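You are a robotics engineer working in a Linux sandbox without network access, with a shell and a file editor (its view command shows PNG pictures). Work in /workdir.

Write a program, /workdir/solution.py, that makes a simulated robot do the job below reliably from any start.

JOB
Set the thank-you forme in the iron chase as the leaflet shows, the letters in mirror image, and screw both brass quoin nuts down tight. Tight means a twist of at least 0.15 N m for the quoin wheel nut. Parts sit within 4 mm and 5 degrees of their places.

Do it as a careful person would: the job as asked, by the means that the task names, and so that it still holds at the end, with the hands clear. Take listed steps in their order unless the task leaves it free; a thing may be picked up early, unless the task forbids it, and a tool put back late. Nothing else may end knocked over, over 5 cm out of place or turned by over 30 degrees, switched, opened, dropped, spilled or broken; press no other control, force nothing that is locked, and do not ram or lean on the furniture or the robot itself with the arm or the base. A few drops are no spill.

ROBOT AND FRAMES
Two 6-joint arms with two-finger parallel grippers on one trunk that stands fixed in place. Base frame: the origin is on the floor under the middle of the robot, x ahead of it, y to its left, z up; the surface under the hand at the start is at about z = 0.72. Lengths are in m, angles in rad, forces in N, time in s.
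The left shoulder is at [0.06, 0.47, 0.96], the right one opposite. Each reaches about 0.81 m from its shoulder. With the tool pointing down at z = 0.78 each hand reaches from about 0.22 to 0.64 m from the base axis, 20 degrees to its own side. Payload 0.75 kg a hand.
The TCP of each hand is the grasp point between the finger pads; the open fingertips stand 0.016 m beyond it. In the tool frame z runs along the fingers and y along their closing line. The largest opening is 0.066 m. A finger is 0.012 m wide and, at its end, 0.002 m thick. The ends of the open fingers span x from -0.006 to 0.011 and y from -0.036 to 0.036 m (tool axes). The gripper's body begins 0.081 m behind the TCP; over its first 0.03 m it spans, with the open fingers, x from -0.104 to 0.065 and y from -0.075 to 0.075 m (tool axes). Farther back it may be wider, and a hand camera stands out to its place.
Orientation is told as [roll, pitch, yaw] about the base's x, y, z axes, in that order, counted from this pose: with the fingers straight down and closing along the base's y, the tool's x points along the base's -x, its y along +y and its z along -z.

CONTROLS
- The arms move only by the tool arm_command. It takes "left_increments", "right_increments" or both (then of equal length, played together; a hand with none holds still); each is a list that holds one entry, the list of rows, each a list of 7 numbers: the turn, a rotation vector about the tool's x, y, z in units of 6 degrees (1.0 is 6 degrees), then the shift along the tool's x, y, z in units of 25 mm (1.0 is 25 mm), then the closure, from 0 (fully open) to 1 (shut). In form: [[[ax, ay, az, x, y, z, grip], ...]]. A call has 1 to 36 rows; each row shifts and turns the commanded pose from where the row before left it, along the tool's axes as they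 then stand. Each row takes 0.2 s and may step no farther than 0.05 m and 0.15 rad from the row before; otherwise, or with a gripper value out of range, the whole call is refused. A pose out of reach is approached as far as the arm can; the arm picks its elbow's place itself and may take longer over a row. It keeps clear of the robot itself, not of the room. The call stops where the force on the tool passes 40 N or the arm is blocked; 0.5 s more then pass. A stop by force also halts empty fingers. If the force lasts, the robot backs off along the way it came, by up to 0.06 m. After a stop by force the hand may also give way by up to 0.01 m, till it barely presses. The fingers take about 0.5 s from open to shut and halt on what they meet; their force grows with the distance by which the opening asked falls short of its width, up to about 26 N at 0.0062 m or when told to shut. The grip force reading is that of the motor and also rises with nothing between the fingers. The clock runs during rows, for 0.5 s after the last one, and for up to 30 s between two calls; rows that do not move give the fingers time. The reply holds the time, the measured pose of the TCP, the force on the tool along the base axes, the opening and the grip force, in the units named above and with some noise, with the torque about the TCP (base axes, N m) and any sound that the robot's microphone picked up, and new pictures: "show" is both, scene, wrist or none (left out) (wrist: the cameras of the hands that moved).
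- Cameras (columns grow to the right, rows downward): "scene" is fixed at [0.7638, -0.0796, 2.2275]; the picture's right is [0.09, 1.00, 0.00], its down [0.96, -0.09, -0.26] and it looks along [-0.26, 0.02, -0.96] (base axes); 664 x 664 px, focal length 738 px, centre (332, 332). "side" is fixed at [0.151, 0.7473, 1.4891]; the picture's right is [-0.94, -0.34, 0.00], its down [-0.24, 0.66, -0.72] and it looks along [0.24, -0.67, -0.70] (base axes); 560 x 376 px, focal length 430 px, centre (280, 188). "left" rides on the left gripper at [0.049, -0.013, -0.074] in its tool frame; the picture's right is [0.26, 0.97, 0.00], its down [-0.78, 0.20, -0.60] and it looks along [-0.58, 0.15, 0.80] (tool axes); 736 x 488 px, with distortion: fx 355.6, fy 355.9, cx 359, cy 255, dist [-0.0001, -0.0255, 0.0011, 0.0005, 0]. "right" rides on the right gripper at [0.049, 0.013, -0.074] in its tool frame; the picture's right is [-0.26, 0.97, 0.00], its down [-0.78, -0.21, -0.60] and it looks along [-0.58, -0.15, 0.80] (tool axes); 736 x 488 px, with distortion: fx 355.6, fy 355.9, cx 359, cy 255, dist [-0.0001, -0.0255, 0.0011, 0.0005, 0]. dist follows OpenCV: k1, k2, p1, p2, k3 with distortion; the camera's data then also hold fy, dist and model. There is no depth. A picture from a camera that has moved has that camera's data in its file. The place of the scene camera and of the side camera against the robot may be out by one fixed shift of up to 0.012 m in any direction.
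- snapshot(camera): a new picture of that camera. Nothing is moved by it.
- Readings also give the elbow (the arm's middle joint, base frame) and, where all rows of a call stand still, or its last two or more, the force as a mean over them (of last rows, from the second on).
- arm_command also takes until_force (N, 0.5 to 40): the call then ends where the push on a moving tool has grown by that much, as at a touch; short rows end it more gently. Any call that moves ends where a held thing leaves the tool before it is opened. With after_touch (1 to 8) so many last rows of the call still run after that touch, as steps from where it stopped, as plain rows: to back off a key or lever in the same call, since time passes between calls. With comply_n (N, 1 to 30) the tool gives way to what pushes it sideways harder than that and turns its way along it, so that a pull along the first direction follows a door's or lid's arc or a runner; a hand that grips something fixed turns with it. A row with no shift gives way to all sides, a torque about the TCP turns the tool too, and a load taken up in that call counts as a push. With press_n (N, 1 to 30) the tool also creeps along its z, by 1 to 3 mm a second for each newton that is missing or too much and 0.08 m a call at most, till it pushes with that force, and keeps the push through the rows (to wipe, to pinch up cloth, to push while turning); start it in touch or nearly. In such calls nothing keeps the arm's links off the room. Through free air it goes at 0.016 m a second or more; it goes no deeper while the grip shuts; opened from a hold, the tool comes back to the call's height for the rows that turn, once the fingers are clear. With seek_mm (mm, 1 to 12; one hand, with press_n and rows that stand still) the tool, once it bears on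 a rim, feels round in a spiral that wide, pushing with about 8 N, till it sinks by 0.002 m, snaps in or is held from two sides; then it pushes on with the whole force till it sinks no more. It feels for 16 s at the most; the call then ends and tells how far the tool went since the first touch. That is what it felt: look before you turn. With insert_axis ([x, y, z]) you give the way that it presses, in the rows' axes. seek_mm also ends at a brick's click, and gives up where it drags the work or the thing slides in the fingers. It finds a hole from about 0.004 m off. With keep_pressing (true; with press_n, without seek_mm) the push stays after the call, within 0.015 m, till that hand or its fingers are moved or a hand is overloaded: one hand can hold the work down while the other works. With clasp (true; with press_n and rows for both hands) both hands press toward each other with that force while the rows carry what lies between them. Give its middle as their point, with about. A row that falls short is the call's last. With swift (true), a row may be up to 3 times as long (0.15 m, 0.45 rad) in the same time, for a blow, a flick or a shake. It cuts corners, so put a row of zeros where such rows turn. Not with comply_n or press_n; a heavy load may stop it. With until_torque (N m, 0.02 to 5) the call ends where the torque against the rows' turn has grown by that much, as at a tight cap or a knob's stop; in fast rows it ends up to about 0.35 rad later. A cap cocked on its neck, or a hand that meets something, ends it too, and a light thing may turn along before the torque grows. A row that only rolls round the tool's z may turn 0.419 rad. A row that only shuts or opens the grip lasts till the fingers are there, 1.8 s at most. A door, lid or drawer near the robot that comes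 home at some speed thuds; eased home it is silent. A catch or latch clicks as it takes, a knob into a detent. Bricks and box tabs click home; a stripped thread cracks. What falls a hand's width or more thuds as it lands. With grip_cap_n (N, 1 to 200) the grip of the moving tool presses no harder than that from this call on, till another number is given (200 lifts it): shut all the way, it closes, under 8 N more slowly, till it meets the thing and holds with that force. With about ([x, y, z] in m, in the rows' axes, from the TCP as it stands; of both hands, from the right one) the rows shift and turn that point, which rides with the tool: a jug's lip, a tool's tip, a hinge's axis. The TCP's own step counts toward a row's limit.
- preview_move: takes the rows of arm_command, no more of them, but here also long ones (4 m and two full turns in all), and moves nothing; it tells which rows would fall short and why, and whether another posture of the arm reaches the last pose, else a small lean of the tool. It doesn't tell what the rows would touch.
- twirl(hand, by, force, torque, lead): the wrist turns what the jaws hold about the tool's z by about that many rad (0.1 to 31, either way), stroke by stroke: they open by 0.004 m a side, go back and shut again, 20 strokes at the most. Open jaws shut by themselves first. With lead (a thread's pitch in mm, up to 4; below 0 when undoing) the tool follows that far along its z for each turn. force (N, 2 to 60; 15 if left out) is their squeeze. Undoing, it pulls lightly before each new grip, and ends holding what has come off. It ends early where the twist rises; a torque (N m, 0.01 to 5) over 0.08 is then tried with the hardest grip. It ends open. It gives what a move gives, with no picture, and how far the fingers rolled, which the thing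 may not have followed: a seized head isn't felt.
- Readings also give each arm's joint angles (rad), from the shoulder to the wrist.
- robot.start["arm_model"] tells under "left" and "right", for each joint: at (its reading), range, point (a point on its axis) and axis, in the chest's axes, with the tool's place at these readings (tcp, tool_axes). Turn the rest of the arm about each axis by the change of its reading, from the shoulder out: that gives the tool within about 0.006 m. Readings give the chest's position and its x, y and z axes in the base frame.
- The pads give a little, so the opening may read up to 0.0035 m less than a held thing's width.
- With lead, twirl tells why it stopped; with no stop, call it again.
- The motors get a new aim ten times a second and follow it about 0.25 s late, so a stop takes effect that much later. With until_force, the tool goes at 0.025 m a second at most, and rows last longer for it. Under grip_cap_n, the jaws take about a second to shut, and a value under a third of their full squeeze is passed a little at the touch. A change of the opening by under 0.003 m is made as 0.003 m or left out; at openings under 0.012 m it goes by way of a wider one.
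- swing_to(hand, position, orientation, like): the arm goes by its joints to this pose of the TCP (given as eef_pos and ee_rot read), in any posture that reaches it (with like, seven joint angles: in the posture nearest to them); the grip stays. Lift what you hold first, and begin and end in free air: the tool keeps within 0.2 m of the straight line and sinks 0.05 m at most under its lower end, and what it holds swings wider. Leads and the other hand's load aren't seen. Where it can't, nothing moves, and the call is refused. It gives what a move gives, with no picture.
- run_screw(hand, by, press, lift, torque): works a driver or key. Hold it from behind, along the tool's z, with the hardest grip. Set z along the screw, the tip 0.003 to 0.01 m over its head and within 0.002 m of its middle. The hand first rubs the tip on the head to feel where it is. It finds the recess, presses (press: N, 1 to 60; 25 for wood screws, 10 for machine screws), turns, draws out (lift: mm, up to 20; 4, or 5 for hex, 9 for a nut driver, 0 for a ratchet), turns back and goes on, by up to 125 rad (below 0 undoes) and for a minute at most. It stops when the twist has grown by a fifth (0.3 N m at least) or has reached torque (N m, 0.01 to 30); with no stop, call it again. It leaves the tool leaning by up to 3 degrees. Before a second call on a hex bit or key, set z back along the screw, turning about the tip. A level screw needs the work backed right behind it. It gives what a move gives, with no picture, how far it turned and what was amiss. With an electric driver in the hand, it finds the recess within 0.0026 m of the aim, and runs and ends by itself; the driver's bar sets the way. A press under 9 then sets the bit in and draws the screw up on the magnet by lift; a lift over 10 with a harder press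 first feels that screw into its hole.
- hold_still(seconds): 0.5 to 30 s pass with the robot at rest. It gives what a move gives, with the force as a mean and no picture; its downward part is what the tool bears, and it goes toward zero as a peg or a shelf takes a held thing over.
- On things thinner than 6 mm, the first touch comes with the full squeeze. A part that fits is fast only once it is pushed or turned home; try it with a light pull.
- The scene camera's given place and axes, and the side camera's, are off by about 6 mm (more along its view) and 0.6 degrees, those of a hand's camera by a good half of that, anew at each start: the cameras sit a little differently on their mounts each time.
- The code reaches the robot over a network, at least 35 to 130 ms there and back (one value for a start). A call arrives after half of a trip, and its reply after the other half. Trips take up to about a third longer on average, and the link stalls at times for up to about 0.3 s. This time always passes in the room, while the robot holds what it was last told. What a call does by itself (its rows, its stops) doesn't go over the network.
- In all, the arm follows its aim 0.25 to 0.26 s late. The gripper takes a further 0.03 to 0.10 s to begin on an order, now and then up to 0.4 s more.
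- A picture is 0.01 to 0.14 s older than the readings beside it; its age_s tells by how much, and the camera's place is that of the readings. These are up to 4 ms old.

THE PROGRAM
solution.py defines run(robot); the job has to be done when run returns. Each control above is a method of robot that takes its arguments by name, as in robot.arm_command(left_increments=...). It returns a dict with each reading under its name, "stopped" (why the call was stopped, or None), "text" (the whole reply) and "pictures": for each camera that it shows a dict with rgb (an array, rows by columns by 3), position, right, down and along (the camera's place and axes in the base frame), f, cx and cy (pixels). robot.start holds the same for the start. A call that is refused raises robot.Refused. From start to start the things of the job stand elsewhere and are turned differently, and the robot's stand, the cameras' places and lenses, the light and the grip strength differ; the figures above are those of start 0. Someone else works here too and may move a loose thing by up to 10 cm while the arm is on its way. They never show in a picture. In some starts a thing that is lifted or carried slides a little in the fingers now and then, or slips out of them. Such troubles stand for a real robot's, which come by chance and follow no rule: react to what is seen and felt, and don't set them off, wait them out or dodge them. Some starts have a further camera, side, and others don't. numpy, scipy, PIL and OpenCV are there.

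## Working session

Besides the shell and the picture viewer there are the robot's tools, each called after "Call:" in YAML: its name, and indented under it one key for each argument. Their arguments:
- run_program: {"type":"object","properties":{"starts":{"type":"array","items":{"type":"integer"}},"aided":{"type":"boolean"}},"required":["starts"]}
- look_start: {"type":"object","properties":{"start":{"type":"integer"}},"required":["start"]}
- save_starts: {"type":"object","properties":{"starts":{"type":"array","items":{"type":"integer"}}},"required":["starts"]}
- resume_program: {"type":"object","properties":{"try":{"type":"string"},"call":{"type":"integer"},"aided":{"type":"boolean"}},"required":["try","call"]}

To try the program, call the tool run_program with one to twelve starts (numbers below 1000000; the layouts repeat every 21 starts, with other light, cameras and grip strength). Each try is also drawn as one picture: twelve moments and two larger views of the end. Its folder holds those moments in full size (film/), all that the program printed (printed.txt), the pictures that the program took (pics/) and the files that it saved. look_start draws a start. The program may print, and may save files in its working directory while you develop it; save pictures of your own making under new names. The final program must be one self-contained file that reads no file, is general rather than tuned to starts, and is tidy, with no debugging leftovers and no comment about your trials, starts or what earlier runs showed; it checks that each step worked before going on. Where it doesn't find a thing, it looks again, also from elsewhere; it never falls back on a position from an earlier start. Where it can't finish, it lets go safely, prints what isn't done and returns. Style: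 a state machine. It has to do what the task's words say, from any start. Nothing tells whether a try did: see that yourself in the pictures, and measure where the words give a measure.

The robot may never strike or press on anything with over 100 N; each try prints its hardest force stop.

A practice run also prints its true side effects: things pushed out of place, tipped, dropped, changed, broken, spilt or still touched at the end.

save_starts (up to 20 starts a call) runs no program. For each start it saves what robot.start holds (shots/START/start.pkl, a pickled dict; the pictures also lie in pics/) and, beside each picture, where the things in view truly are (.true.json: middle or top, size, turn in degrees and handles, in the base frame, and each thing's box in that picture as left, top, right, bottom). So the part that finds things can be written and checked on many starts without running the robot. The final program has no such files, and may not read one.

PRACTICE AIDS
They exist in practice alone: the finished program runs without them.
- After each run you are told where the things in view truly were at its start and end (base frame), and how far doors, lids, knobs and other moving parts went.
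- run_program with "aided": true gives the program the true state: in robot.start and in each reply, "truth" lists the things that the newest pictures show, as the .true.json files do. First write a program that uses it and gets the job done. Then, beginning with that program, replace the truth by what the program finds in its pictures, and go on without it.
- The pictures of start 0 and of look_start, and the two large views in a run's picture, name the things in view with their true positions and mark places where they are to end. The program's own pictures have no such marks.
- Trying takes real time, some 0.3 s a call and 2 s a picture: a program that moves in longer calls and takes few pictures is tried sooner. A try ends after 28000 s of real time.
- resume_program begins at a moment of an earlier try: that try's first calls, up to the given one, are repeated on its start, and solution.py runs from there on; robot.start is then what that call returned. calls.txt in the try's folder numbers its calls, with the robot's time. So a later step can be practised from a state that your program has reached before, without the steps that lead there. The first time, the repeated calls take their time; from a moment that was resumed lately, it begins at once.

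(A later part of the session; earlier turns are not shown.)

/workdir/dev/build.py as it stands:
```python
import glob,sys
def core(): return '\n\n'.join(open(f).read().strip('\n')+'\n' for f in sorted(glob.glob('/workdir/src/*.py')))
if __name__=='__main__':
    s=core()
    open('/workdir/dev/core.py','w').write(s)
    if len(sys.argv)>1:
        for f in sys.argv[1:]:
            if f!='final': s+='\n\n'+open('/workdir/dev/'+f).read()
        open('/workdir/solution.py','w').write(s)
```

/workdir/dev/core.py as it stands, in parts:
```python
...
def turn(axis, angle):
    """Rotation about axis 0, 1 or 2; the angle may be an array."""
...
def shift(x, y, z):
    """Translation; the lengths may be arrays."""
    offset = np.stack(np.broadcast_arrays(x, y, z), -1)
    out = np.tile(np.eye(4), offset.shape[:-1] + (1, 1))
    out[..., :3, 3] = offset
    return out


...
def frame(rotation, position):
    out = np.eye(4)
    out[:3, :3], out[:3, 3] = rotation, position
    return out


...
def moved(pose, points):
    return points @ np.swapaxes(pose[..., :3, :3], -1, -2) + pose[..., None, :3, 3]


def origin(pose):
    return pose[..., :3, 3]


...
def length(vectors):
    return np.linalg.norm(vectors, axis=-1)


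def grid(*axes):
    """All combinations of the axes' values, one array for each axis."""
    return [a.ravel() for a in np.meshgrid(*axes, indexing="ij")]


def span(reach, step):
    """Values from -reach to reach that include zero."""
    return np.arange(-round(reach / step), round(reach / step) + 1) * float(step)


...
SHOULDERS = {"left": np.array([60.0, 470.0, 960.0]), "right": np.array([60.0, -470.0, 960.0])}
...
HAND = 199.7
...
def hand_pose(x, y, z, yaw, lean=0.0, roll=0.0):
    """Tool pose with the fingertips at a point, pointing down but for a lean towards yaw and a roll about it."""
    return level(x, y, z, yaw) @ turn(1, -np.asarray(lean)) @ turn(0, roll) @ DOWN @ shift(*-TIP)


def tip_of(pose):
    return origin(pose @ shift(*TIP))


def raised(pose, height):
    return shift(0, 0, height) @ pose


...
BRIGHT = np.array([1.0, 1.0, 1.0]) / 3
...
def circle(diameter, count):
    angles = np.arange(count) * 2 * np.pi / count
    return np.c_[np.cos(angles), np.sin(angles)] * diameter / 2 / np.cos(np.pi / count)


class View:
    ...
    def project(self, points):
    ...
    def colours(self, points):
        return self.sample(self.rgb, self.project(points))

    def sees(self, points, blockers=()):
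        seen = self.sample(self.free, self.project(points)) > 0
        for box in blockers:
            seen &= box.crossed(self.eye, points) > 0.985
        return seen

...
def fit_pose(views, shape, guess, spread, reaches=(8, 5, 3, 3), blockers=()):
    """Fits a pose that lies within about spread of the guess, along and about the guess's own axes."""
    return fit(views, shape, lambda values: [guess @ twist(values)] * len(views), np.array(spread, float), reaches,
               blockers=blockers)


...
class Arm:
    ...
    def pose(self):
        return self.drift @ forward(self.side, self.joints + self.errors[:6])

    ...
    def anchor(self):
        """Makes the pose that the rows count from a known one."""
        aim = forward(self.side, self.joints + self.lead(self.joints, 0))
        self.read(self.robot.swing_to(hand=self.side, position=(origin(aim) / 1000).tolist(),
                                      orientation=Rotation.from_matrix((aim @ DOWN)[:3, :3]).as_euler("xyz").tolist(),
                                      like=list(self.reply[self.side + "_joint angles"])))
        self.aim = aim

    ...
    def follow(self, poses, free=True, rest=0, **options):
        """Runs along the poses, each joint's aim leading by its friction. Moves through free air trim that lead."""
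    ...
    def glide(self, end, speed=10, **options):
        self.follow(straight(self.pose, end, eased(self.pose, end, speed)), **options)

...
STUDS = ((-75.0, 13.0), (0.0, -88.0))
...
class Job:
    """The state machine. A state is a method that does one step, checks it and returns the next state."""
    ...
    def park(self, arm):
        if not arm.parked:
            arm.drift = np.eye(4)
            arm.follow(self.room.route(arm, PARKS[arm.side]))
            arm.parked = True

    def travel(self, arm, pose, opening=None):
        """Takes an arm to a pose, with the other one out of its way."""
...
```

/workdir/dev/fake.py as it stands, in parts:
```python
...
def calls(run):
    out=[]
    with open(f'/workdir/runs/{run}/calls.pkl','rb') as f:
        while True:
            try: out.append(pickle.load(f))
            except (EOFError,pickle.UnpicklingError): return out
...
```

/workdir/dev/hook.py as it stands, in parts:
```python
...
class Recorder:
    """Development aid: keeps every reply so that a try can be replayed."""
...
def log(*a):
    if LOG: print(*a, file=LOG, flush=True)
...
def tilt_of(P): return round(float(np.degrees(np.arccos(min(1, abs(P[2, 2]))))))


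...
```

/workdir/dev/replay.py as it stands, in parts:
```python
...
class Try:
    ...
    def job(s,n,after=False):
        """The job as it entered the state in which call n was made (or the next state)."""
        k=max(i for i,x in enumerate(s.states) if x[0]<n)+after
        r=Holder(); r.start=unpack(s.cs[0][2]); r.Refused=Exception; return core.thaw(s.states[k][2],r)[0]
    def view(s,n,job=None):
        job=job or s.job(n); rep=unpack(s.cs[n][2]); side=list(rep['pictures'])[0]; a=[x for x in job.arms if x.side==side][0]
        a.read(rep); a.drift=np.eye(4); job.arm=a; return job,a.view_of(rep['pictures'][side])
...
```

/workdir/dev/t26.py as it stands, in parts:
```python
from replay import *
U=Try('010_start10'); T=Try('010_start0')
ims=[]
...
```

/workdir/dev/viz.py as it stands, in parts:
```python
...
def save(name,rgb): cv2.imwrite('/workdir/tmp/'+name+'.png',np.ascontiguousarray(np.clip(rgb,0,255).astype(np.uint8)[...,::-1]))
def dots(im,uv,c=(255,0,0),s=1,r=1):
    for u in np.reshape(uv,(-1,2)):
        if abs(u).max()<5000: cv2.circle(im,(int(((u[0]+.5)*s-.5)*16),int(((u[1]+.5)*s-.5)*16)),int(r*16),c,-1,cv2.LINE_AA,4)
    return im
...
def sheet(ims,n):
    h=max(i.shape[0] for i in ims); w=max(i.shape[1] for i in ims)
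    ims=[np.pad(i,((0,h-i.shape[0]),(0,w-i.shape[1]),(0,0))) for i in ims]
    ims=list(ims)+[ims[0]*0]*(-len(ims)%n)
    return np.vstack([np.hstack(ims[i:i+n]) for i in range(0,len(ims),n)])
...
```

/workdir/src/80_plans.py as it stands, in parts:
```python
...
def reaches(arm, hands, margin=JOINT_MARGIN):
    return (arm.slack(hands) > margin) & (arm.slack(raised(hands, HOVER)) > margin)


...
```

```bash
cd /workdir/dev; export OMP_NUM_THREADS=1 OPENBLAS_NUM_THREADS=1; cat viz.py | head -50; cat > t31.py <<'EOF'
from replay import *
import re,collections,glob
C=collections.Counter()
for run in ['007_start0','007_start19','008_start19','009_start0','010_start0','010_start10','011_start10','012_start10']:
    try: cs=calls(run)
    except Exception as e: print(run,e); continue
    for name,k,rep in cs[1:]:
        if isinstance(rep,str): C[('REFUSED',name,rep[:100])]+=1; continue
        for l in rep['text'].split('\n'):
            if l and not any(l.startswith(x) for x in ('left','right','time','chest','truth')): C[(name,re.sub(r'[-\d.]+','N',l)[:170],bool(rep.get('stopped')))]+=1
for k,v in C.most_common(40): print(v,k)
print(cs[10][2]['text']); print(list(cs[10][2]))
EOF
python t31.py; grep -n "quoin\|nut" ../runs/010_start0/log.txt ../runs/010_start10/log.txt | cut -c1-200
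```

```text
import numpy as np, cv2
def save(name,rgb): cv2.imwrite('/workdir/tmp/'+name+'.png',np.ascontiguousarray(np.clip(rgb,0,255).astype(np.uint8)[...,::-1]))
def dots(im,uv,c=(255,0,0),s=1,r=1):
    for u in np.reshape(uv,(-1,2)):
        if abs(u).max()<5000: cv2.circle(im,(int(((u[0]+.5)*s-.5)*16),int(((u[1]+.5)*s-.5)*16)),int(r*16),c,-1,cv2.LINE_AA,4)
    return im
def pic(v,s=1,gain=1.3):
    im=np.clip(v.rgb*gain,0,255).astype(np.uint8)
    c,_=cv2.findContours(v.free,cv2.RETR_LIST,cv2.CHAIN_APPROX_SIMPLE); cv2.drawContours(im,c,-1,(0,0,255),1)
    return cv2.resize(im,None,fx=s,fy=s,interpolation=cv2.INTER_CUBIC) if s!=1 else im
def sheet(ims,n):
    h=max(i.shape[0] for i in ims); w=max(i.shape[1] for i in ims)
    ims=[np.pad(i,((0,h-i.shape[0]),(0,w-i.shape[1]),(0,0))) for i in ims]
    ims=list(ims)+[ims[0]*0]*(-len(ims)%n)
    return np.vstack([np.hstack(ims[i:i+n]) for i in range(0,len(ims),n)])
def plot(series,w=480,h=320,xr=None,yr=None,title='',line=False):
    im=np.full((h,w,3),255,np.uint8); X=np.concatenate([np.ravel(s[0]) for s in series]); Y=np.concatenate([np.ravel(s[1]) for s in series])
    xr=xr or (X.min(),X.max()); yr=yr or (Y.min(),Y.max())
    f=lambda x,y:(int(30+(x-xr[0])/(xr[1]-xr[0]+1e-9)*(w-40)),int(h-20-(y-yr[0])/(yr[1]-yr[0]+1e-9)*(h-35)))
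    for ax,r in enumerate((xr,yr)):
        st=10**np.floor(np.log10((r[1]-r[0])/2+1e-9)); st*=2 if (r[1]-r[0])/st>12 else 1
        for t in np.arange(np.ceil(r[0]/st),r[1]/st+1e-6)*st:
            a,b=(f(t,yr[0]),f(t,yr[1])) if ax==0 else (f(xr[0],t),f(xr[1],t)); cv2.line(im,a,b,(150,)*3 if abs(t)<1e-9 else (228,)*3)
            cv2.putText(im,f'{t:g}',(a[0]-8,h-5) if ax==0 else (0,a[1]+3),0,.35,(0,0,0))
    cols=[(220,0,0),(0,150,0),(0,0,230),(200,140,0),(160,0,180),(0,170,190),(0,0,0),(130,130,130)]
    for k,(x,y) in enumerate(series):
        P=[f(a,b) for a,b in zip(np.ravel(x),np.ravel(y))]
        for p in P: cv2.circle(im,p,2,cols[k%8],-1)
        if line and P: cv2.polylines(im,[np.array(P,np.int32)],False,cols[k%8])
    cv2.putText(im,title,(35,12),0,.45,(0,0,0)); return im
8 ('snapshot', 'taken', False)
4 ('twirl', 'fingers rolled: N', True)
4 ('twirl', 'strokes: N', True)
2 ('twirl', 'stopped: the force on the tool changed by as much as was asked; the commanded pose is now the measured one', True)
1 ('twirl', 'stopped: the grip shut on nothing', True)
1 ('twirl', 'stopped: the jaws are shut, and hold nothing', True)
1 ('arm_command', 'stopped in row N (right hand): the held thing left the tool; the commanded pose is now the measured one', True)
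time_s: 778.2
left_eef_pos: [0.3412, 0.5114, 0.9517]
left_ee_rot: [-0.063, 0.008, 0.257]
left_contact_force: [1.4, 0.0, 0.4]
left_mean force: [0.96, -0.02, -0.55]
left_ft_torque: [0.03, -0.02, 0.0]
left_grip_width: 0.0273
left_gripper_force: 0.2
left_joint angles: [-0.19, -0.171, 0.0, 2.133, 0.068, 1.185, 0.04]
left_elbow: [0.0679, 0.4711, 1.2659]
right_eef_pos: [0.4567, -0.1156, 0.7595]
right_ee_rot: [-0.005, 0.026, -0.834]
right_contact_force: [8.3, 7.4, -0.9]
right_mean force: [7.53, 6.51, -0.33]
right_ft_torque: [-0.23, 0.27, 0.02]
right_grip_width: 0.0224
right_gripper_force: 33.1
right_joint angles: [0.719, 0.887, 0.0, 1.185, 0.03, 1.075, 1.539]
right_elbow: [0.2631, -0.2919, 1.103]
right joints allow a turn about the tool's z of: [1.396, -4.538]
chest position: [-0.0002, -0.0002, 0.9601]
chest axes: [[1.0, 0.0, 0.0001], [0.0, 1.0, 0.0001], [-0.0001, -0.0001, 1.0]]
['stopped', 'text', 'time_s', 'left_eef_pos', 'left_ee_rot', 'left_contact_force', 'left_mean force', 'left_ft_torque', 'left_grip_width', 'left_gripper_force', 'left_joint angles', 'left_elbow', 'right_eef_pos', 'right_ee_rot', 'right_contact_force', 'right_mean force', 'right_ft_torque', 'right_grip_width', 'right_gripper_force', 'right_joint angles', 'right_elbow', "right joints allow a turn about the tool's z of", 'chest position', 'chest axes', 'pictures']
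../runs/010_start0/log.txt:6:   #40 spot O:0.71 nut:0.64 hea:0.63 L:0.57 N:0.57 E:0.54 A:0.53 H:0.51
../runs/010_start0/log.txt:10:   #44 spot hea:0.73 nut:0.71 hea:0.71 nut:0.66 T:0.56 A:0.55 E:0.54 K:0.51
../runs/010_start0/log.txt:164:#240 t508 cpu54 choose quoin
../runs/010_start0/log.txt:165:#240 t508 cpu54 inspect quoin
../runs/010_start0/log.txt:167:#242 t512 cpu56 grasp quoin
../runs/010_start0/log.txt:169:   #244 near quoin sh 1.00 n 129 moved [ 0.2 -0.  -1.1 -0.  -0.  -0. ] doubt [0.1 0.  0.3] 
../runs/010_start0/log.txt:173:#251 t527 cpu56 carry quoin
../runs/010_start0/log.txt:174:#252 t531 cpu56 seat_quoin quoin
../runs/010_start0/log.txt:180:   #267 near quoin sh 1.00 n 115 moved [ 0.6  0.3 -0.1 -0.   0.   0. ] doubt [0.2 0.  0.3] 
../runs/010_start0/log.txt:181:#267 t550 cpu56 next_slot quoin
../runs/010_start0/log.txt:182:#267 t550 cpu57 choose nut
../runs/010_start0/log.txt:183:#267 t550 cpu57 inspect nut
../runs/010_start0/log.txt:184:   #270 spot nut:0.91 E:0.57
../runs/010_start0/log.txt:185:#270 t558 cpu58 grasp nut
../runs/010_start0/log.txt:187:   #272 near nut sh 0.88 n 42 moved [ 0.4 -0.  -2.5 -0.  -0.  -0. ] doubt [0.2 0.1 0.7] 
../runs/010_start0/log.txt:191:#283 t576 cpu58 carry nut
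../runs/010_start0/log.txt:192:#285 t585 cpu58 start_nut nut
../runs/010_start10/log.txt:13:   #79 spot O:0.69 hea:0.64 N:0.60 nut:0.58 K:0.52
../runs/010_start10/log.txt:23:   #90 spot hea:0.71 T:0.67 K:0.64 nut:0.59 L:0.58 E:0.47
../runs/010_start10/log.txt:25:   #92 spot Y:0.75 L:0.74 A:0.72 nut:0.68 H:0.61
../runs/010_start10/log.txt:27:   #94 spot hea:0.94 Y:0.72 L:0.66 nut:0.66 nut:0.64 A:0.63 H:0.60
../runs/010_start10/log.txt:114:   #195 spot nut:0.79 K:0.79 hea:0.75 hea:0.69 T:0.62
../runs/010_start10/log.txt:189:#292 t639 cpu63 choose quoin
../runs/010_start10/log.txt:190:#292 t639 cpu63 inspect quoin
../runs/010_start10/log.txt:192:#294 t644 cpu64 grasp quoin
../runs/010_start10/log.txt:194:   #296 near quoin sh 0.97 n 111 moved [ 0.2  0.4 -1.2  0.   0.  -0.1] doubt [0.2 0.  0.2] 
../runs/010_start10/log.txt:198:#301 t659 cpu64 carry quoin
../runs/010_start10/log.txt:199:#302 t663 cpu64 seat_quoin quoin
../runs/010_start10/log.txt:205:   #317 near quoin sh 0.95 n 94 moved [-1.1  0.4  0.9 -0.  -0.  -0.1] doubt [0.3 0.1 0.3] 
../runs/010_start10/log.txt:206:#317 t681 cpu65 next_slot quoin
../runs/010_start10/log.txt:207:#317 t681 cpu65 choose nut
../runs/010_start10/log.txt:208:#317 t681 cpu65 inspect nut
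../runs/010_start10/log.txt:209:   #320 spot nut:0.92 hea:0.82 L:0.72 A:0.69 nut:0.68
../runs/010_start10/log.txt:210:#320 t691 cpu66 grasp nut
../runs/010_start10/log.txt:212:   #322 near nut sh 0.88 n 42 moved [-0.1  0.2 -2.5 -0.   0.   0. ] doubt [0.2 0.1 0.6] 
../runs/010_start10/log.txt:216:#330 t707 cpu67 carry nut
../runs/010_start10/log.txt:217:#331 t711 cpu67 stage nut
../runs/010_start10/log.txt:220:#335 t718 cpu67 inspect nut
../runs/010_start10/log.txt:221:   #338 spot nut:0.91 U:0.74 O:0.59
../runs/010_start10/log.txt:222:#338 t728 cpu68 grasp nut
../runs/010_start10/log.txt:224:   #340 near nut sh 0.85 n 41 moved [ 0.2  0.5 -2.2 -0.   0.  -0. ] doubt [0.2 0.2 0.6] 
../runs/010_start10/log.txt:228:#346 t743 cpu68 carry nut
../runs/010_start10/log.txt:229:#347 t746 cpu68 start_nut nut
```

```bash
cd /workdir/dev; export OMP_NUM_THREADS=1 OPENBLAS_NUM_THREADS=1; python build.py; cat fake.py | head -60; cat > t32.py <<'EOF'
from replay import *
ims=[]
for run in ['010_start0','010_start10']:
    T=Try(run); n0=[x[0] for x in T.states if x[1]=='survey'][0]; job=T.job(n0+1)
    for n in range(1,n0+1):
        rep=T.cs[n][2]
        if isinstance(rep,str) or not rep.get('pictures') or T.cs[n][0]!='arm_command': continue
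        j,v=T.view(n,job); ch=job.room.chase
        f=fit_pose([v],chase_shape,ch,[2,2,2,.005,.005,.005],(8,6,5,4))
        for st in STUDS:
            P=f.pose@shift(*st,22); u=v.project(origin(P)[None])[0]
            if not v.sees(origin(P)[None])[0] or length(v.eye-origin(P))>230: continue
            s=8; im=cv2.getRectSubPix(v.rgb,(28,28),tuple(map(float,u+[0,3]))); im=cv2.resize(np.clip(im*1.3,0,255).astype(np.uint8),None,fx=s,fy=s,interpolation=cv2.INTER_CUBIC)
            viz.dots(im,v.project(moved(P,np.c_[circle(8,12)*np.cos(np.pi/12),np.zeros(12)]))-(u+[0,3])+13.5,(255,0,0),s,1); ims.append(im)
viz.save('a',viz.sheet(ims[:24],6)); print(len(ims))
EOF
python t32.py
```

```text
from core import *
import core, pickle
def calls(run):
    out=[]
    with open(f'/workdir/runs/{run}/calls.pkl','rb') as f:
        while True:
            try: out.append(pickle.load(f))
            except (EOFError,pickle.UnpicklingError): return out
def unpack(r):
    if isinstance(r,dict) and r.get('pictures'):
        r=dict(r); r['pictures']={k:dict(p,rgb=cv2.imdecode(p['rgb'],1)) for k,p in r['pictures'].items()}
    return r
class Ideal:
    class Refused(Exception): pass
    def __init__(s,start):
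        s.start=start; s.r=dict(start); s.T={k:Arm(s,k).reading for k in SHOULDERS}; s.t=0
    def snapshot(s,camera): return s.r
    def arm_command(s,**k):
        for side in SHOULDERS:
            for row in k.get(side+'_increments',[[]])[0]:
                assert length(np.array(row[:3]))*ROW_TURN<.15 and length(np.array(row[3:6]))*25<50
                s.T[side]=s.T[side]@twist(np.r_[np.array(row[3:6])*25,np.array(row[:3])*ROW_TURN]); s.r[side+'_grip_width']=.066*(1-row[6]); s.t+=.2
            s.r[side+'_eef_pos']=origin(s.T[side])/1000; s.r[side+'_ee_rot']=Rotation.from_matrix((s.T[side]@DOWN)[:3,:3]).as_euler('xyz')
        s.r['stopped']=None; s.t+=.5
        return dict(s.r)
class Holder: pass
def dataset(run):
    cs=calls(run); tags=pickle.load(open(f'/workdir/runs/{run}/tags.pkl','rb')); r=Holder(); r.start=unpack(cs[0][2])
    A={s:Arm(r,s) for s in SHOULDERS}
    for s,a in A.items(): a.find_mount(r.start["pictures"][s])
    def views(test,side=None):
        out=[]
        for n,s,t in tags:
            if s!='scene' and test(t) and side in (None,s):
                d=unpack(cs[n][2]); A[s].read(d); v=A[s].view_of(d['pictures'][s]); v.tag=t; v.truth=d.get('truth'); v.n=n; out.append(v)
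        return out
    scene=[View(unpack(cs[n][2])['pictures']['scene']) for n,s,t in tags if s=='scene'][0]
    return A,views,scene
def joint_log(run):
    cs=calls(run); r=Holder(); r.start=cs[0][2]; A={s:Arm(r,s) for s in SHOULDERS}; out=[]
    for n,(name,k,rep) in enumerate(cs):
        if name=='swing_to' and not isinstance(rep,str):
            A[k['hand']].aim=frame(Rotation.from_euler('xyz',k['orientation']).as_matrix()@DOWN[:3,:3],np.array(k['position'])*1000); A[k['hand']].read(rep)
        if name!='arm_command' or isinstance(rep,str): continue
        for s,a in A.items():
            if s+'_increments' not in k: continue
            aims=[backward(s,a.aim)]
            for row in k[s+'_increments'][0]:
                a.aim=a.aim@twist(np.r_[np.array(row[3:6])*25,np.array(row[:3])*ROW_TURN]); aims.append(backward(s,a.aim))
            q0=a.joints; a.read(rep); out.append(dict(n=n,side=s,aims=np.array(aims),q0=q0,q=a.joints,t=rep['time_s'],force=a.force,raw=np.array(rep[s+'_joint angles'])[[0,1,3,4,5,6]]*([-1,1,1,-1,1,-1] if s=='left' else 1),show='show' in k))
            if rep['stopped']: a.aim=a.reading
    return out
import os
def calibrated(run):
    A,views,scene=dataset(run); f=f'/workdir/tmp/cal_{run}.pkl'
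    if not os.path.exists(f):
        C=Calibration(find_chase(scene)[0])
        for s in A: ok=C.add(views(lambda t:t=='chase',s)); print(run,s,ok,round(C.found.share,2),np.round(C.values*1000)[2:])
        pickle.dump((C.chase_at(C.values),{s:A[s].errors for s in A}),open(f,'wb'))
    T,E=pickle.load(open(f,'rb'))
26
```

View /workdir/tmp/a.png

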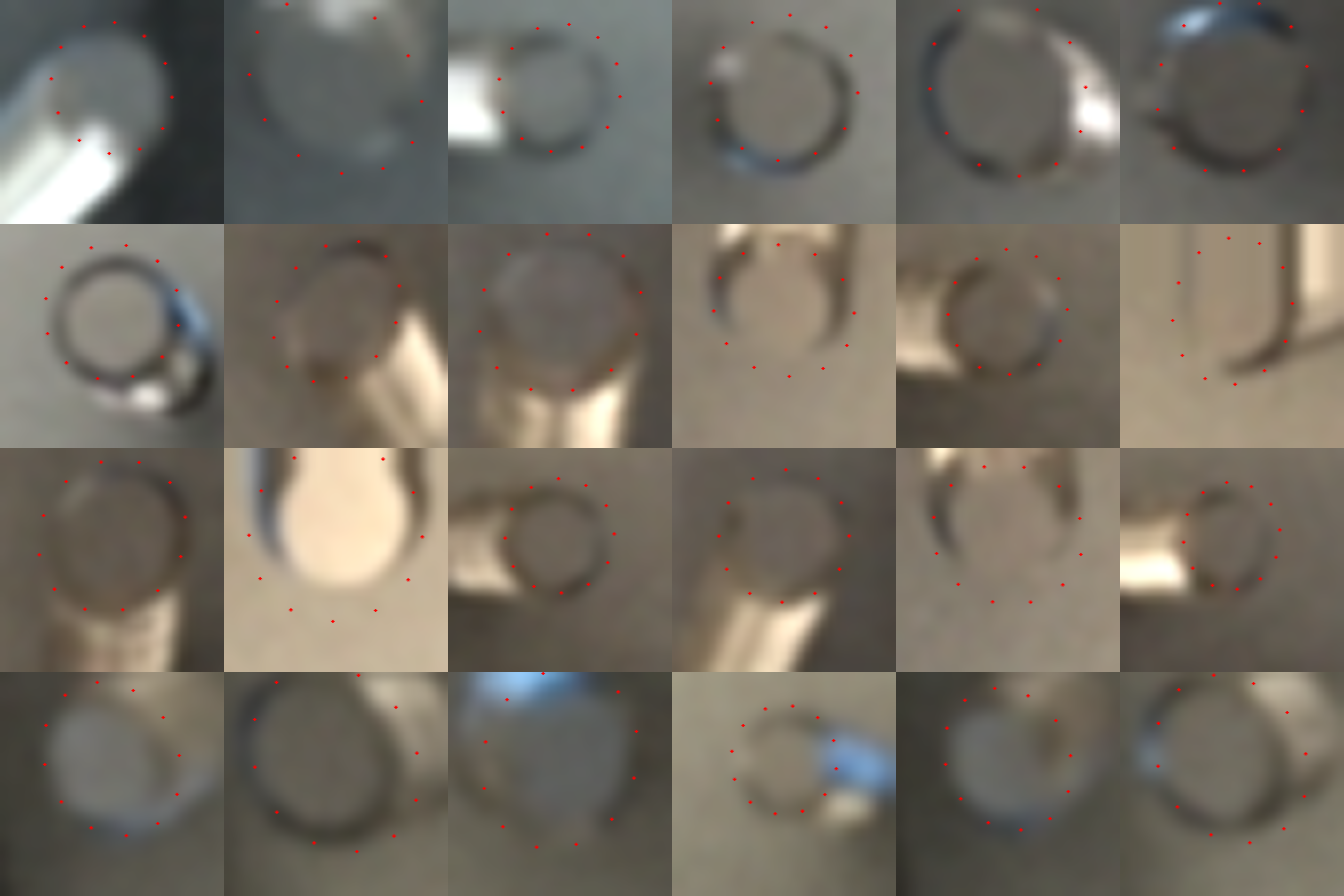

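```bash
cd /workdir/dev; export OMP_NUM_THREADS=1 OPENBLAS_NUM_THREADS=1; cat > t33.py <<'EOF'
from replay import *
np.set_printoptions(precision=2)
for run in ['010_start0','010_start10','009_start0']:
    T=Try(run); n0=[x[0] for x in T.states if x[1]=='survey'][0]; job=T.job(n0+1); V=[]
    for n in range(1,n0+1):
        rep=T.cs[n][2]
        if isinstance(rep,str) or not rep.get('pictures') or T.cs[n][0]!='arm_command': continue
        j,v=T.view(n,job); ch=job.room.chase
        f=fit_pose([v],chase_shape,ch,[2,2,2,.005,.005,.005],(8,6,5,4)); 
        if f.share>.8: V.append((v,f.pose))
    for st in STUDS:
        use=[(v,P) for v,P in V if v.sees(moved(P,np.array([[*st,22.]])))[0] and length(v.eye-origin(P@shift(*st,22)))<260]
        x,y,z=grid(span(2,.2),span(2,.2),22+span(2.5,.25)); C=np.c_[st[0]+x,st[1]+y,z]
        a=np.arange(24)*np.pi/12; U=np.c_[np.cos(a),np.sin(a),0*a]; 
        for r,dz in ((3.0,0),(3.2,0),(3.4,0)):
            S=0
            for v,P in use:
                g=lambda rr:np.log(v.colours(moved(P,C[:,None]+rr*U))@BRIGHT+10)
                S=S+np.tanh(np.abs(g(r+.35)-g(r-.35))/.1).mean(1)
            print(run,st,len(use),r,C[S.argmax()],round(S.max()/len(use),2))
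EOF
python t33.py
```

```text
010_start0 (-75.0, 13.0) 7 3.0 [-75.6  14.   23. ] 0.68
010_start0 (-75.0, 13.0) 7 3.2 [-74.8   13.4   23.25] 0.69
010_start0 (-75.0, 13.0) 7 3.4 [-74.8   13.4   21.75] 0.71
010_start0 (0.0, -88.0) 4 3.0 [  0.4  -88.2   22.75] 0.83
010_start0 (0.0, -88.0) 4 3.2 [  0.  -88.2  23. ] 0.86
010_start0 (0.0, -88.0) 4 3.4 [ -0.2  -88.2   23.25] 0.88
010_start10 (-75.0, 13.0) 18 3.0 [-75.4   13.2   21.75] 0.61
010_start10 (-75.0, 13.0) 18 3.2 [-75.    14.    22.25] 0.62
010_start10 (-75.0, 13.0) 18 3.4 [-75.    13.6   21.25] 0.65
010_start10 (0.0, -88.0) 9 3.0 [ -0.4  -88.2   22.75] 0.83
010_start10 (0.0, -88.0) 9 3.2 [ -0.4  -88.4   22.75] 0.84
010_start10 (0.0, -88.0) 9 3.4 [  0.   -88.2   22.75] 0.83Traceback (most recent call last):
  File "/workdir/dev/t33.py", line 4, in <module>
    T=Try(run); n0=[x[0] for x in T.states if x[1]=='survey'][0]; job=T.job(n0+1); V=[]
                   ~~~~~~~~~~~~~~~~~~~~~~~~~~~~~~~~~~~~~~~~~~^^^
IndexError: list index out of range
```

```bash
cd /workdir/dev; export OMP_NUM_THREADS=1 OPENBLAS_NUM_THREADS=1; cat > x2.py <<'EOF'
def pivoted(arm, target):
    wrist = origin(arm.pose @ shift(0, 0, -HAND))
    shank, new = origin(target @ shift(0, 0, -HAND)) - tip_of(target), wrist - tip_of(target)
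    new[2] = np.sqrt(shank @ shank - new[:2] @ new[:2])
    return frame(Rotation.from_rotvec(np.cross(shank, new) / (shank @ shank)).as_matrix() @ target[:3, :3], wrist) @ shift(0, 0, HAND)

def run(robot):
    global LOG
    LOG = open('log.txt', 'w'); robot = Recorder(robot); job = Job(robot); rng = np.random.default_rng(1)
    for a in job.arms: a.anchor(); job.park(a)
    for a in job.arms:
        s = np.sign(SHOULDERS[a.side][1])
        for k in range(9):
            while True:
                x, y = rng.uniform(380, 520), s * rng.uniform(-60, 200); away = np.arctan2(y - s * 470, x - 60)
                T = hand_pose(x, y, 790, away + rng.choice([0, 1]) * rng.uniform(-2, 2), rng.choice([0, rng.uniform(0, .5)]))
                if reaches(a, T): break
            job.travel(a, raised(T, 30), 30)
            R = turn(2, -away)[:3, :3]; e = lambda P: R @ (tip_of(a.pose) - tip_of(P))
            out = ['%s tilt%d' % (a.side[0], tilt_of(T))]
            a.glide(raised(T, 10)); out.append('glide %s' % e(raised(T, 10)))
            for i in range(3):
                P = pivoted(a, T); a.follow(P[None]); out.append('piv %s' % e(P))
            P = pivoted(a, T); P = raised(P, tip_of(T)[2] - tip_of(P)[2]); a.glide(P, 4); out.append('down %s' % e(P))
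            P = pivoted(a, T); a.follow(P[None]); out.append('piv %s' % e(P))
            P = raised(pivoted(a, T), -3); a.glide(P, 4); out.append('down %s' % e(P))
            log('#%d' % robot.n, ' '.join(out))
        job.park(a)
EOF
python build.py hook.py x2.py
```

```text
(no output)
```

Call:
run_program:
  starts: [0,10]
  aided: true

```text
start 0: the program ran to its end; ended at 236 s after 151 calls; force stops 0; side effects: none; picture: runs/013_start0/film.png
truly, at the start (base frame, m): wood letter o block middle [0.328, 0.155, 0.732], turned 169.0 degrees; wood letter t block middle [0.44, 0.419, 0.732], turned -59.0 degrees; wood heart ornament middle [0.538, 0.243, 0.732], turned -84.0 degrees; wood letter n block middle [0.418, 0.153, 0.732], turned -64.0 degrees; wood letter u block middle [0.304, -0.067, 0.732], turned 99.0 degrees; wood letter k block middle [0.533, 0.168, 0.732], turned -148.0 degrees; wood letter a block middle [0.461, 0.332, 0.732], turned -92.0 degrees; wood heart ornament middle [0.544, 0.322, 0.732], turned 86.0 degrees; wood letter h block middle [0.452, 0.083, 0.732], turned -80.0 degrees; wood letter y block middle [0.535, 0.474, 0.732], turned 93.0 degrees; wide furniture block middle [0.276, -0.18, 0.727], turned 84.0 degrees; wide furniture block middle [0.631, -0.345, 0.727], turned -8.0 degrees; narrow furniture block middle [0.388, -0.36, 0.727], turned 130.0 degrees; narrow furniture block middle [0.637, -0.455, 0.727], turned 32.0 degrees; reglet strip middle [0.342, -0.585, 0.727], turned 170.0 degrees; quoin bar middle [0.503, -0.351, 0.727], turned -90.0 degrees
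truly, at the end (base frame, m): wood letter o block middle [0.328, 0.155, 0.732], turned 169.0 degrees; wood letter t block middle [0.44, 0.419, 0.732], turned -59.0 degrees; wood heart ornament middle [0.538, 0.243, 0.732], turned -84.0 degrees; wood letter n block middle [0.418, 0.153, 0.732], turned -64.0 degrees; wood letter u block middle [0.304, -0.067, 0.732], turned 99.0 degrees; wood letter k block middle [0.533, 0.168, 0.732], turned -148.0 degrees; wood letter a block middle [0.461, 0.332, 0.732], turned -92.0 degrees; wood heart ornament middle [0.544, 0.322, 0.732], turned 86.0 degrees; wood letter h block middle [0.452, 0.083, 0.732], turned -80.0 degrees; wood letter y block middle [0.535, 0.474, 0.732], turned 93.0 degrees; wide furniture block middle [0.276, -0.18, 0.727], turned 84.0 degrees; wide furniture block middle [0.631, -0.345, 0.727], turned -8.0 degrees; narrow furniture block middle [0.388, -0.36, 0.727], turned 130.0 degrees; narrow furniture block middle [0.637, -0.455, 0.727], turned 32.0 degrees; reglet strip middle [0.342, -0.585, 0.727], turned 170.0 degrees; quoin bar middle [0.503, -0.351, 0.727], turned -90.0 degrees

start 10: the program ran to its end; ended at 235 s after 151 calls; force stops 0; side effects: none; picture: runs/013_start10/film.png
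truly, at the start (base frame, m): wood letter o block middle [0.326, -0.151, 0.732], turned -106.0 degrees; wood letter t block middle [0.371, 0.271, 0.732], turned -116.0 degrees; wood heart ornament middle [0.456, 0.096, 0.732], turned 86.0 degrees; wood letter n block middle [0.372, -0.093, 0.732], turned -174.0 degrees; wood letter u block middle [0.271, 0.002, 0.732], turned 27.0 degrees; wood letter k block middle [0.357, 0.113, 0.732], turned 179.0 degrees; wood letter a block middle [0.565, 0.185, 0.732], turned -109.0 degrees; wood heart ornament middle [0.46, 0.186, 0.732], turned 35.0 degrees; wood letter h block middle [0.617, 0.389, 0.732], turned -104.0 degrees; wood letter y block middle [0.523, 0.336, 0.732], turned -116.0 degrees; wide furniture block middle [0.333, -0.353, 0.727], turned -97.0 degrees; wide furniture block middle [0.487, -0.371, 0.727], turned -66.0 degrees; narrow furniture block middle [0.396, -0.392, 0.727], turned -179.0 degrees; narrow furniture block middle [0.451, -0.575, 0.727], turned 130.0 degrees; reglet strip middle [0.358, -0.662, 0.727], turned 175.0 degrees; quoin bar middle [0.63, -0.472, 0.727], turned 34.0 degrees
truly, at the end (base frame, m): wood letter o block middle [0.326, -0.151, 0.732], turned -106.0 degrees; wood letter t block middle [0.371, 0.271, 0.732], turned -116.0 degrees; wood heart ornament middle [0.456, 0.096, 0.732], turned 86.0 degrees; wood letter n block middle [0.372, -0.093, 0.732], turned -174.0 degrees; wood letter u block middle [0.271, 0.002, 0.732], turned 27.0 degrees; wood letter k block middle [0.357, 0.113, 0.732], turned 179.0 degrees; wood letter a block middle [0.565, 0.185, 0.732], turned -109.0 degrees; wood heart ornament middle [0.46, 0.186, 0.732], turned 35.0 degrees;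 wood letter h block middle [0.617, 0.389, 0.732], turned -104.0 degrees; wood letter y block middle [0.523, 0.336, 0.732], turned -116.0 degrees; wide furniture block middle [0.333, -0.353, 0.727], turned -97.0 degrees; wide furniture block middle [0.487, -0.371, 0.727], turned -66.0 degrees; narrow furniture block middle [0.396, -0.392, 0.727], turned -179.0 degrees; narrow furniture block middle [0.451, -0.575, 0.727], turned 130.0 degrees; reglet strip middle [0.358, -0.662, 0.727], turned 175.0 degrees; quoin bar middle [0.63, -0.472, 0.727], turned 34.0 degrees
```

```bash
cd /workdir/dev; export OMP_NUM_THREADS=1 OPENBLAS_NUM_THREADS=1; cat ../runs/013_start0/log.txt ../runs/013_start10/log.txt | sed 's/  */ /g'; python t28.py 013_start0 6-30 | sed 's/  */ /g' | cut -d' ' -f1,2,9-
```

```text
#12 l tilt0 glide [ 0.3 0.5 -2.2] piv [-0.5 -0.2 0. ] piv [ 1.1 -0.2 -0.2] piv [ 0.3 -0.5 0. ] down [-0. 0.2 -1.8] piv [0.1 0.2 0.3] down [-1.1 0.9 -1.1]
#20 l tilt0 glide [ 0.3 -0.6 -0.5] piv [-0.3 0.9 0.8] piv [ 1.1 -0.2 0.1] piv [-0.2 0.1 -0.1] down [-0.6 0.3 0.6] piv [-0.2 -0. -0.2] down [ 0. -0.2 0.1]
#28 l tilt0 glide [-1.4 -0.6 -0.8] piv [-0.2 0.2 1. ] piv [0.2 0.4 1.1] piv [ 0.3 -0.1 -1.1] down [-0.7 -0.4 -2.4] piv [ 2.3 -0.6 0.9] down [-1.4 0.3 -1.2]
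#36 l tilt0 glide [-0.1 0.8 0.7] piv [1.6 0.2 1.9] piv [0.3 0.1 0.4] piv [0.2 0.1 0.1] down [ 0.3 0. -0.2] piv [-1.5 -0.2 -0.2] down [-2.5 -0.3 -3.5]
#44 l tilt18 glide [-0.2 1. -0.8] piv [-0.8 0.5 -3.7] piv [1.5 0.2 0.6] piv [-0.1 0.2 0.1] down [-3.3 0.3 -3.9] piv [ 0.4 -0.5 -0.1] down [-1.2 -0.3 -1.5]
#52 l tilt24 glide [-0.2 -0.3 0.8] piv [-0.2 -0.5 -0.7] piv [-0.1 -0.4 0. ] piv [-0.1 -0.5 0.1] down [-1.2 0.3 -0. ] piv [1.7 0.6 0.7] down [-1.2 -0.1 -1.6]
#60 l tilt23 glide [-1. -0. -1.3] piv [-1.1 0. -0.7] piv [-0.5 0.2 0. ] piv [ 0.4 -0.4 0.3] down [-1.4 -0.3 -1.8] piv [2. 0.4 3.7] down [-0.5 0.3 0.3]
#68 l tilt0 glide [0.9 0.5 0.3] piv [-0.5 -0.3 -0.3] piv [ 1.1 0. -0.1] piv [ 0.7 -0.7 0.2] down [-0.1 -0.1 0.3] piv [-0.4 -0. -0.1] down [-1.2 -0.3 -1.3]
#76 l tilt14 glide [0.3 0. 1.9] piv [-0.2 0.3 -0.9] piv [-0.3 0.2 0.1] piv [0.1 0.8 0.4] down [-0.2 0.1 1.7] piv [-1.1 0.1 -0.8] down [-1.4 1. -0.6]
#85 r tilt24 glide [-0.7 1.2 0.2] piv [ 1.7 -0.9 3.3] piv [ 1.7 -0.2 3.1] piv [ 2.1 -0.8 4.1] down [-1.7 0.1 -4. ] piv [0.1 0.2 1.1] down [-2.6 0.4 -3.5]
#93 r tilt28 glide [-0.4 -0.1 -0.4] piv [0.4 0.4 1.7] piv [0.5 0.4 1.1] piv [0.4 0.4 0.4] down [1.4 0.2 1.4] piv [ 1.1 -0.1 -0.6] down [ 0.1 -0.4 -0.7]
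#101 r tilt17 glide [1.1 1. 2.4] piv [0.6 0.2 0.3] piv [0.7 0.2 0.3] piv [0.7 0.2 0.3] down [ 1.5 -0.7 1.8] piv [-1.4 -0. -0.4] down [-0.6 0.4 1.2]
#109 r tilt25 glide [1.8 0.2 1.9] piv [-0.5 -0.9 -0.2] piv [-0.1 0.2 -0.1] piv [0.1 0.3 0.1] down [0.3 0. 1.1] piv [-0.8 0.7 -0.4] down [-0.7 -0.3 -0.7]
#117 r tilt24 glide [ 0.4 0.6 -1.1] piv [-0.2 -0.4 -0.4] piv [2. 0.3 1.2] piv [-0. 0.5 1.1] down [-0.4 0.3 -3.9] piv [2.7 0.4 3.8] down [-2.2 0.2 -4.2]
#125 r tilt0 glide [ 2.1 -0.1 2.7] piv [ 0.5 -0.2 1.2] piv [1.5 0.5 1.4] piv [2.5 0.6 1.1] down [ 0.8 -0.1 1.8] piv [ 0.3 -0.1 -0. ] down [ 0.2 -0.1 0.6]
#133 r tilt21 glide [ 0.6 -0.6 1.1] piv [ 0.3 -0.5 -0. ] piv [ 0.5 -0.5 0.3] piv [-0.1 1.2 1.2] down [-0.2 0.1 -1.1] piv [ 0.8 -0. 0.3] down [0.5 0. 0.2]
#141 r tilt23 glide [ 0.7 -0.3 0. ] piv [0.9 0.3 0.1] piv [ 0.7 -0.4 0.3] piv [0.9 0.5 0.5] down [0.6 0.1 0.7] piv [-0.7 -0.1 -0.3] down [-0.3 0.4 -0.8]
#149 r tilt0 glide [ 0.2 -0.3 0.7] piv [-0.3 -0.1 -0.9] piv [-0.2 -0.1 0.2] piv [-0.1 -0.1 0.1] down [-0.5 -0.2 -0.5] piv [ 0.8 -0.1 1.2] down [ 0.5 -0.1 0. ]
#12 l tilt0 glide [0.3 0.4 0.2] piv [-1.6 0.2 -0.2] piv [ 0.3 0.2 -0. ] piv [0.7 0.1 0.1] down [-0.9 -0.1 -0.7] piv [-0.9 -0.6 0. ] down [-1.8 -0.3 -0.9]
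#20 l tilt0 glide [ 0.3 -0.2 0.4] piv [-1.1 -0.5 -0.4] piv [-0.8 0.1 0.2] piv [-0.6 0.2 0.2] down [ 0.3 -0.2 -0.5] piv [-0.6 -0.1 -0.1] down [-1. -0.8 -1.6]
#28 l tilt0 glide [ 0.8 0.2 -0.5] piv [-0.1 0.1 -0.8] piv [-0.1 -0. 0.1] piv [0. 0. 0.2] down [ 0.3 -0.8 -0.1] piv [-0.6 -0.4 0.2] down [-2.2 0. -3.3]
#36 l tilt0 glide [2. 0.1 0.6] piv [2.1 0.1 0.4] piv [0.5 0.1 2.8] piv [ 0.7 -0. 0.1] down [ 0.8 -0.2 0.5] piv [ 0.4 -0.1 -0. ] down [-0.3 -0.8 -0. ]
#44 l tilt18 glide [ 0.1 -0.2 -0.2] piv [0.8 0.1 2.9] piv [0.7 0.2 0.3] piv [ 1.4 -0.7 1.6] down [-0.2 -0.4 -0.2] piv [ 0.5 0.2 -1. ] down [-1.1 0.3 -1.5]
#52 l tilt24 glide [ 0.1 0.1 -0. ] piv [-0.4 0.5 -0.4] piv [-0.2 0.5 0.2] piv [0.3 0.5 0. ] down [0.4 0.4 0.4] piv [ 0.3 -0.6 -0.5] down [ 1.2 -1. 0.8]
#60 l tilt23 glide [-0.3 -0.8 -0.1] piv [0.5 0.4 1.9] piv [0.5 0.2 1.2] piv [1.1 0.2 0.1] down [0.6 0.1 0.1] piv [0.4 0.1 0. ] down [-0.6 -0.4 -0.6]
#68 l tilt0 glide [ 0.5 -1.2 -0.4] piv [ 0.1 -1.1 0. ] piv [ 0.5 -0.5 0.2] piv [ 0.8 0. -0.3] down [-0.3 0.4 -0.3] piv [-0.8 -0.3 0.5] down [-2.1 0.3 -1.5]
#76 l tilt14 glide [1.3 0.2 0.8] piv [-0.4 0.7 0.1] piv [ 0.7 -0.5 -0.1] piv [1.5 0.4 0.4] down [ 0.2 -0.5 1. ] piv [-1.1 0. -0.6] down [-0.2 -0.5 0.2]
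#85 r tilt24 glide [-0.1 -0.1 -1.6] piv [ 0.1 -0.2 -0.2] piv [ 0.4 -0.2 0.1] piv [-0. -0.3 -1.2] down [-0.5 0.6 -1. ] piv [0.2 0.4 0.1] down [-1.1 -0.4 -2. ]
#93 r tilt28 glide [-0. -1.9 -0.2] piv [-0.2 -0.5 -0.1] piv [-0.5 -0.3 -0.1] piv [-0.3 -0.3 -0. ] down [-0.4 0.8 -0.7] piv [-0.2 -0.4 0.2] down [1.4 0.6 0.5]
#101 r tilt17 glide [0.7 0.5 0.8] piv [-1. -0.4 -0.3] piv [ 0.7 -0.4 0.2] piv [0.7 0.1 0.4] down [ 0.6 -0.6 0.4] piv [ 0.5 -0.1 0.1] down [-0.3 0.1 -0.8]
#109 r tilt25 glide [0.8 0.5 1.6] piv [0.2 0.5 0. ] piv [-0.2 0.7 -0.4] piv [ 1.1 -0.2 0.8] down [ 0.3 -0.9 0.2] piv [-1.2 0.7 -0.7] down [-0.4 -1. 0.7]
#117 r tilt24 glide [-1.9 0.8 -3.1] piv [-2.4 0.4 -2.7] piv [-1.8 -0.8 -2.8] piv [-1.5 -0.3 -1.3] down [-2.5 -0.5 -4.5] piv [ 0.6 -0.1 0.9] down [-1.4 -0.2 -4.1]
#125 r tilt0 glide [0.2 0.5 0.5] piv [-1. -0.4 -0.5] piv [-0.9 -0.4 0.1] piv [ 0. -0.3 0.1] down [0.1 0.1 0.1] piv [-0.8 0.1 0. ] down [ 0.1 -0.2 -0.1]
#133 r tilt21 glide [-1. -0.7 -1.2] piv [-0.5 0.2 -0.3] piv [-0.2 0. 0. ] piv [-0.1 0.1 0.1] down [ 0.5 0.1 -0.5] piv [-0.4 -0.3 -0.8] down [-1.5 -0. -4.5]
#141 r tilt23 glide [ 1. -0.2 0.6] piv [ 0.9 -0.2 -0.1] piv [ 0.7 -0.4 0.1] piv [0.7 0.1 0.3] down [-1. 0.5 -1.3] piv [-0.5 0.4 -0.7] down [1.3 0.3 0.9]
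#149 r tilt0 glide [-0.1 -0.5 -0.6] piv [-0.1 -0.7 0. ] piv [-0.1 -0.7 0. ] piv [-0.1 -0.1 0.1] down [ 0.6 -0.8 0.7] piv [-1.3 -0.1 -0.2] down [-0.4 -0.4 -1. ]Traceback (most recent call last):
  File "/workdir/dev/t28.py", line 24, in <module>
    L=jl(sys.argv[1]);
  File "/workdir/dev/t28.py", line 3, in jl
    T=Try(run); j=T.job(1) if T.states[0][0]==0 and T.states[0][1]!='prepare' else None
  File "/workdir/dev/replay.py", line 9, in __init__
    with open(f'/workdir/runs/{run}/states.pkl','rb') as f:
         ~~~~^^^^^^^^^^^^^^^^^^^^^^^^^^^^^^^^^^^^^^^^
FileNotFoundError: [Errno 2] No such file or directory: '/workdir/runs/013_start0/states.pkl'
```

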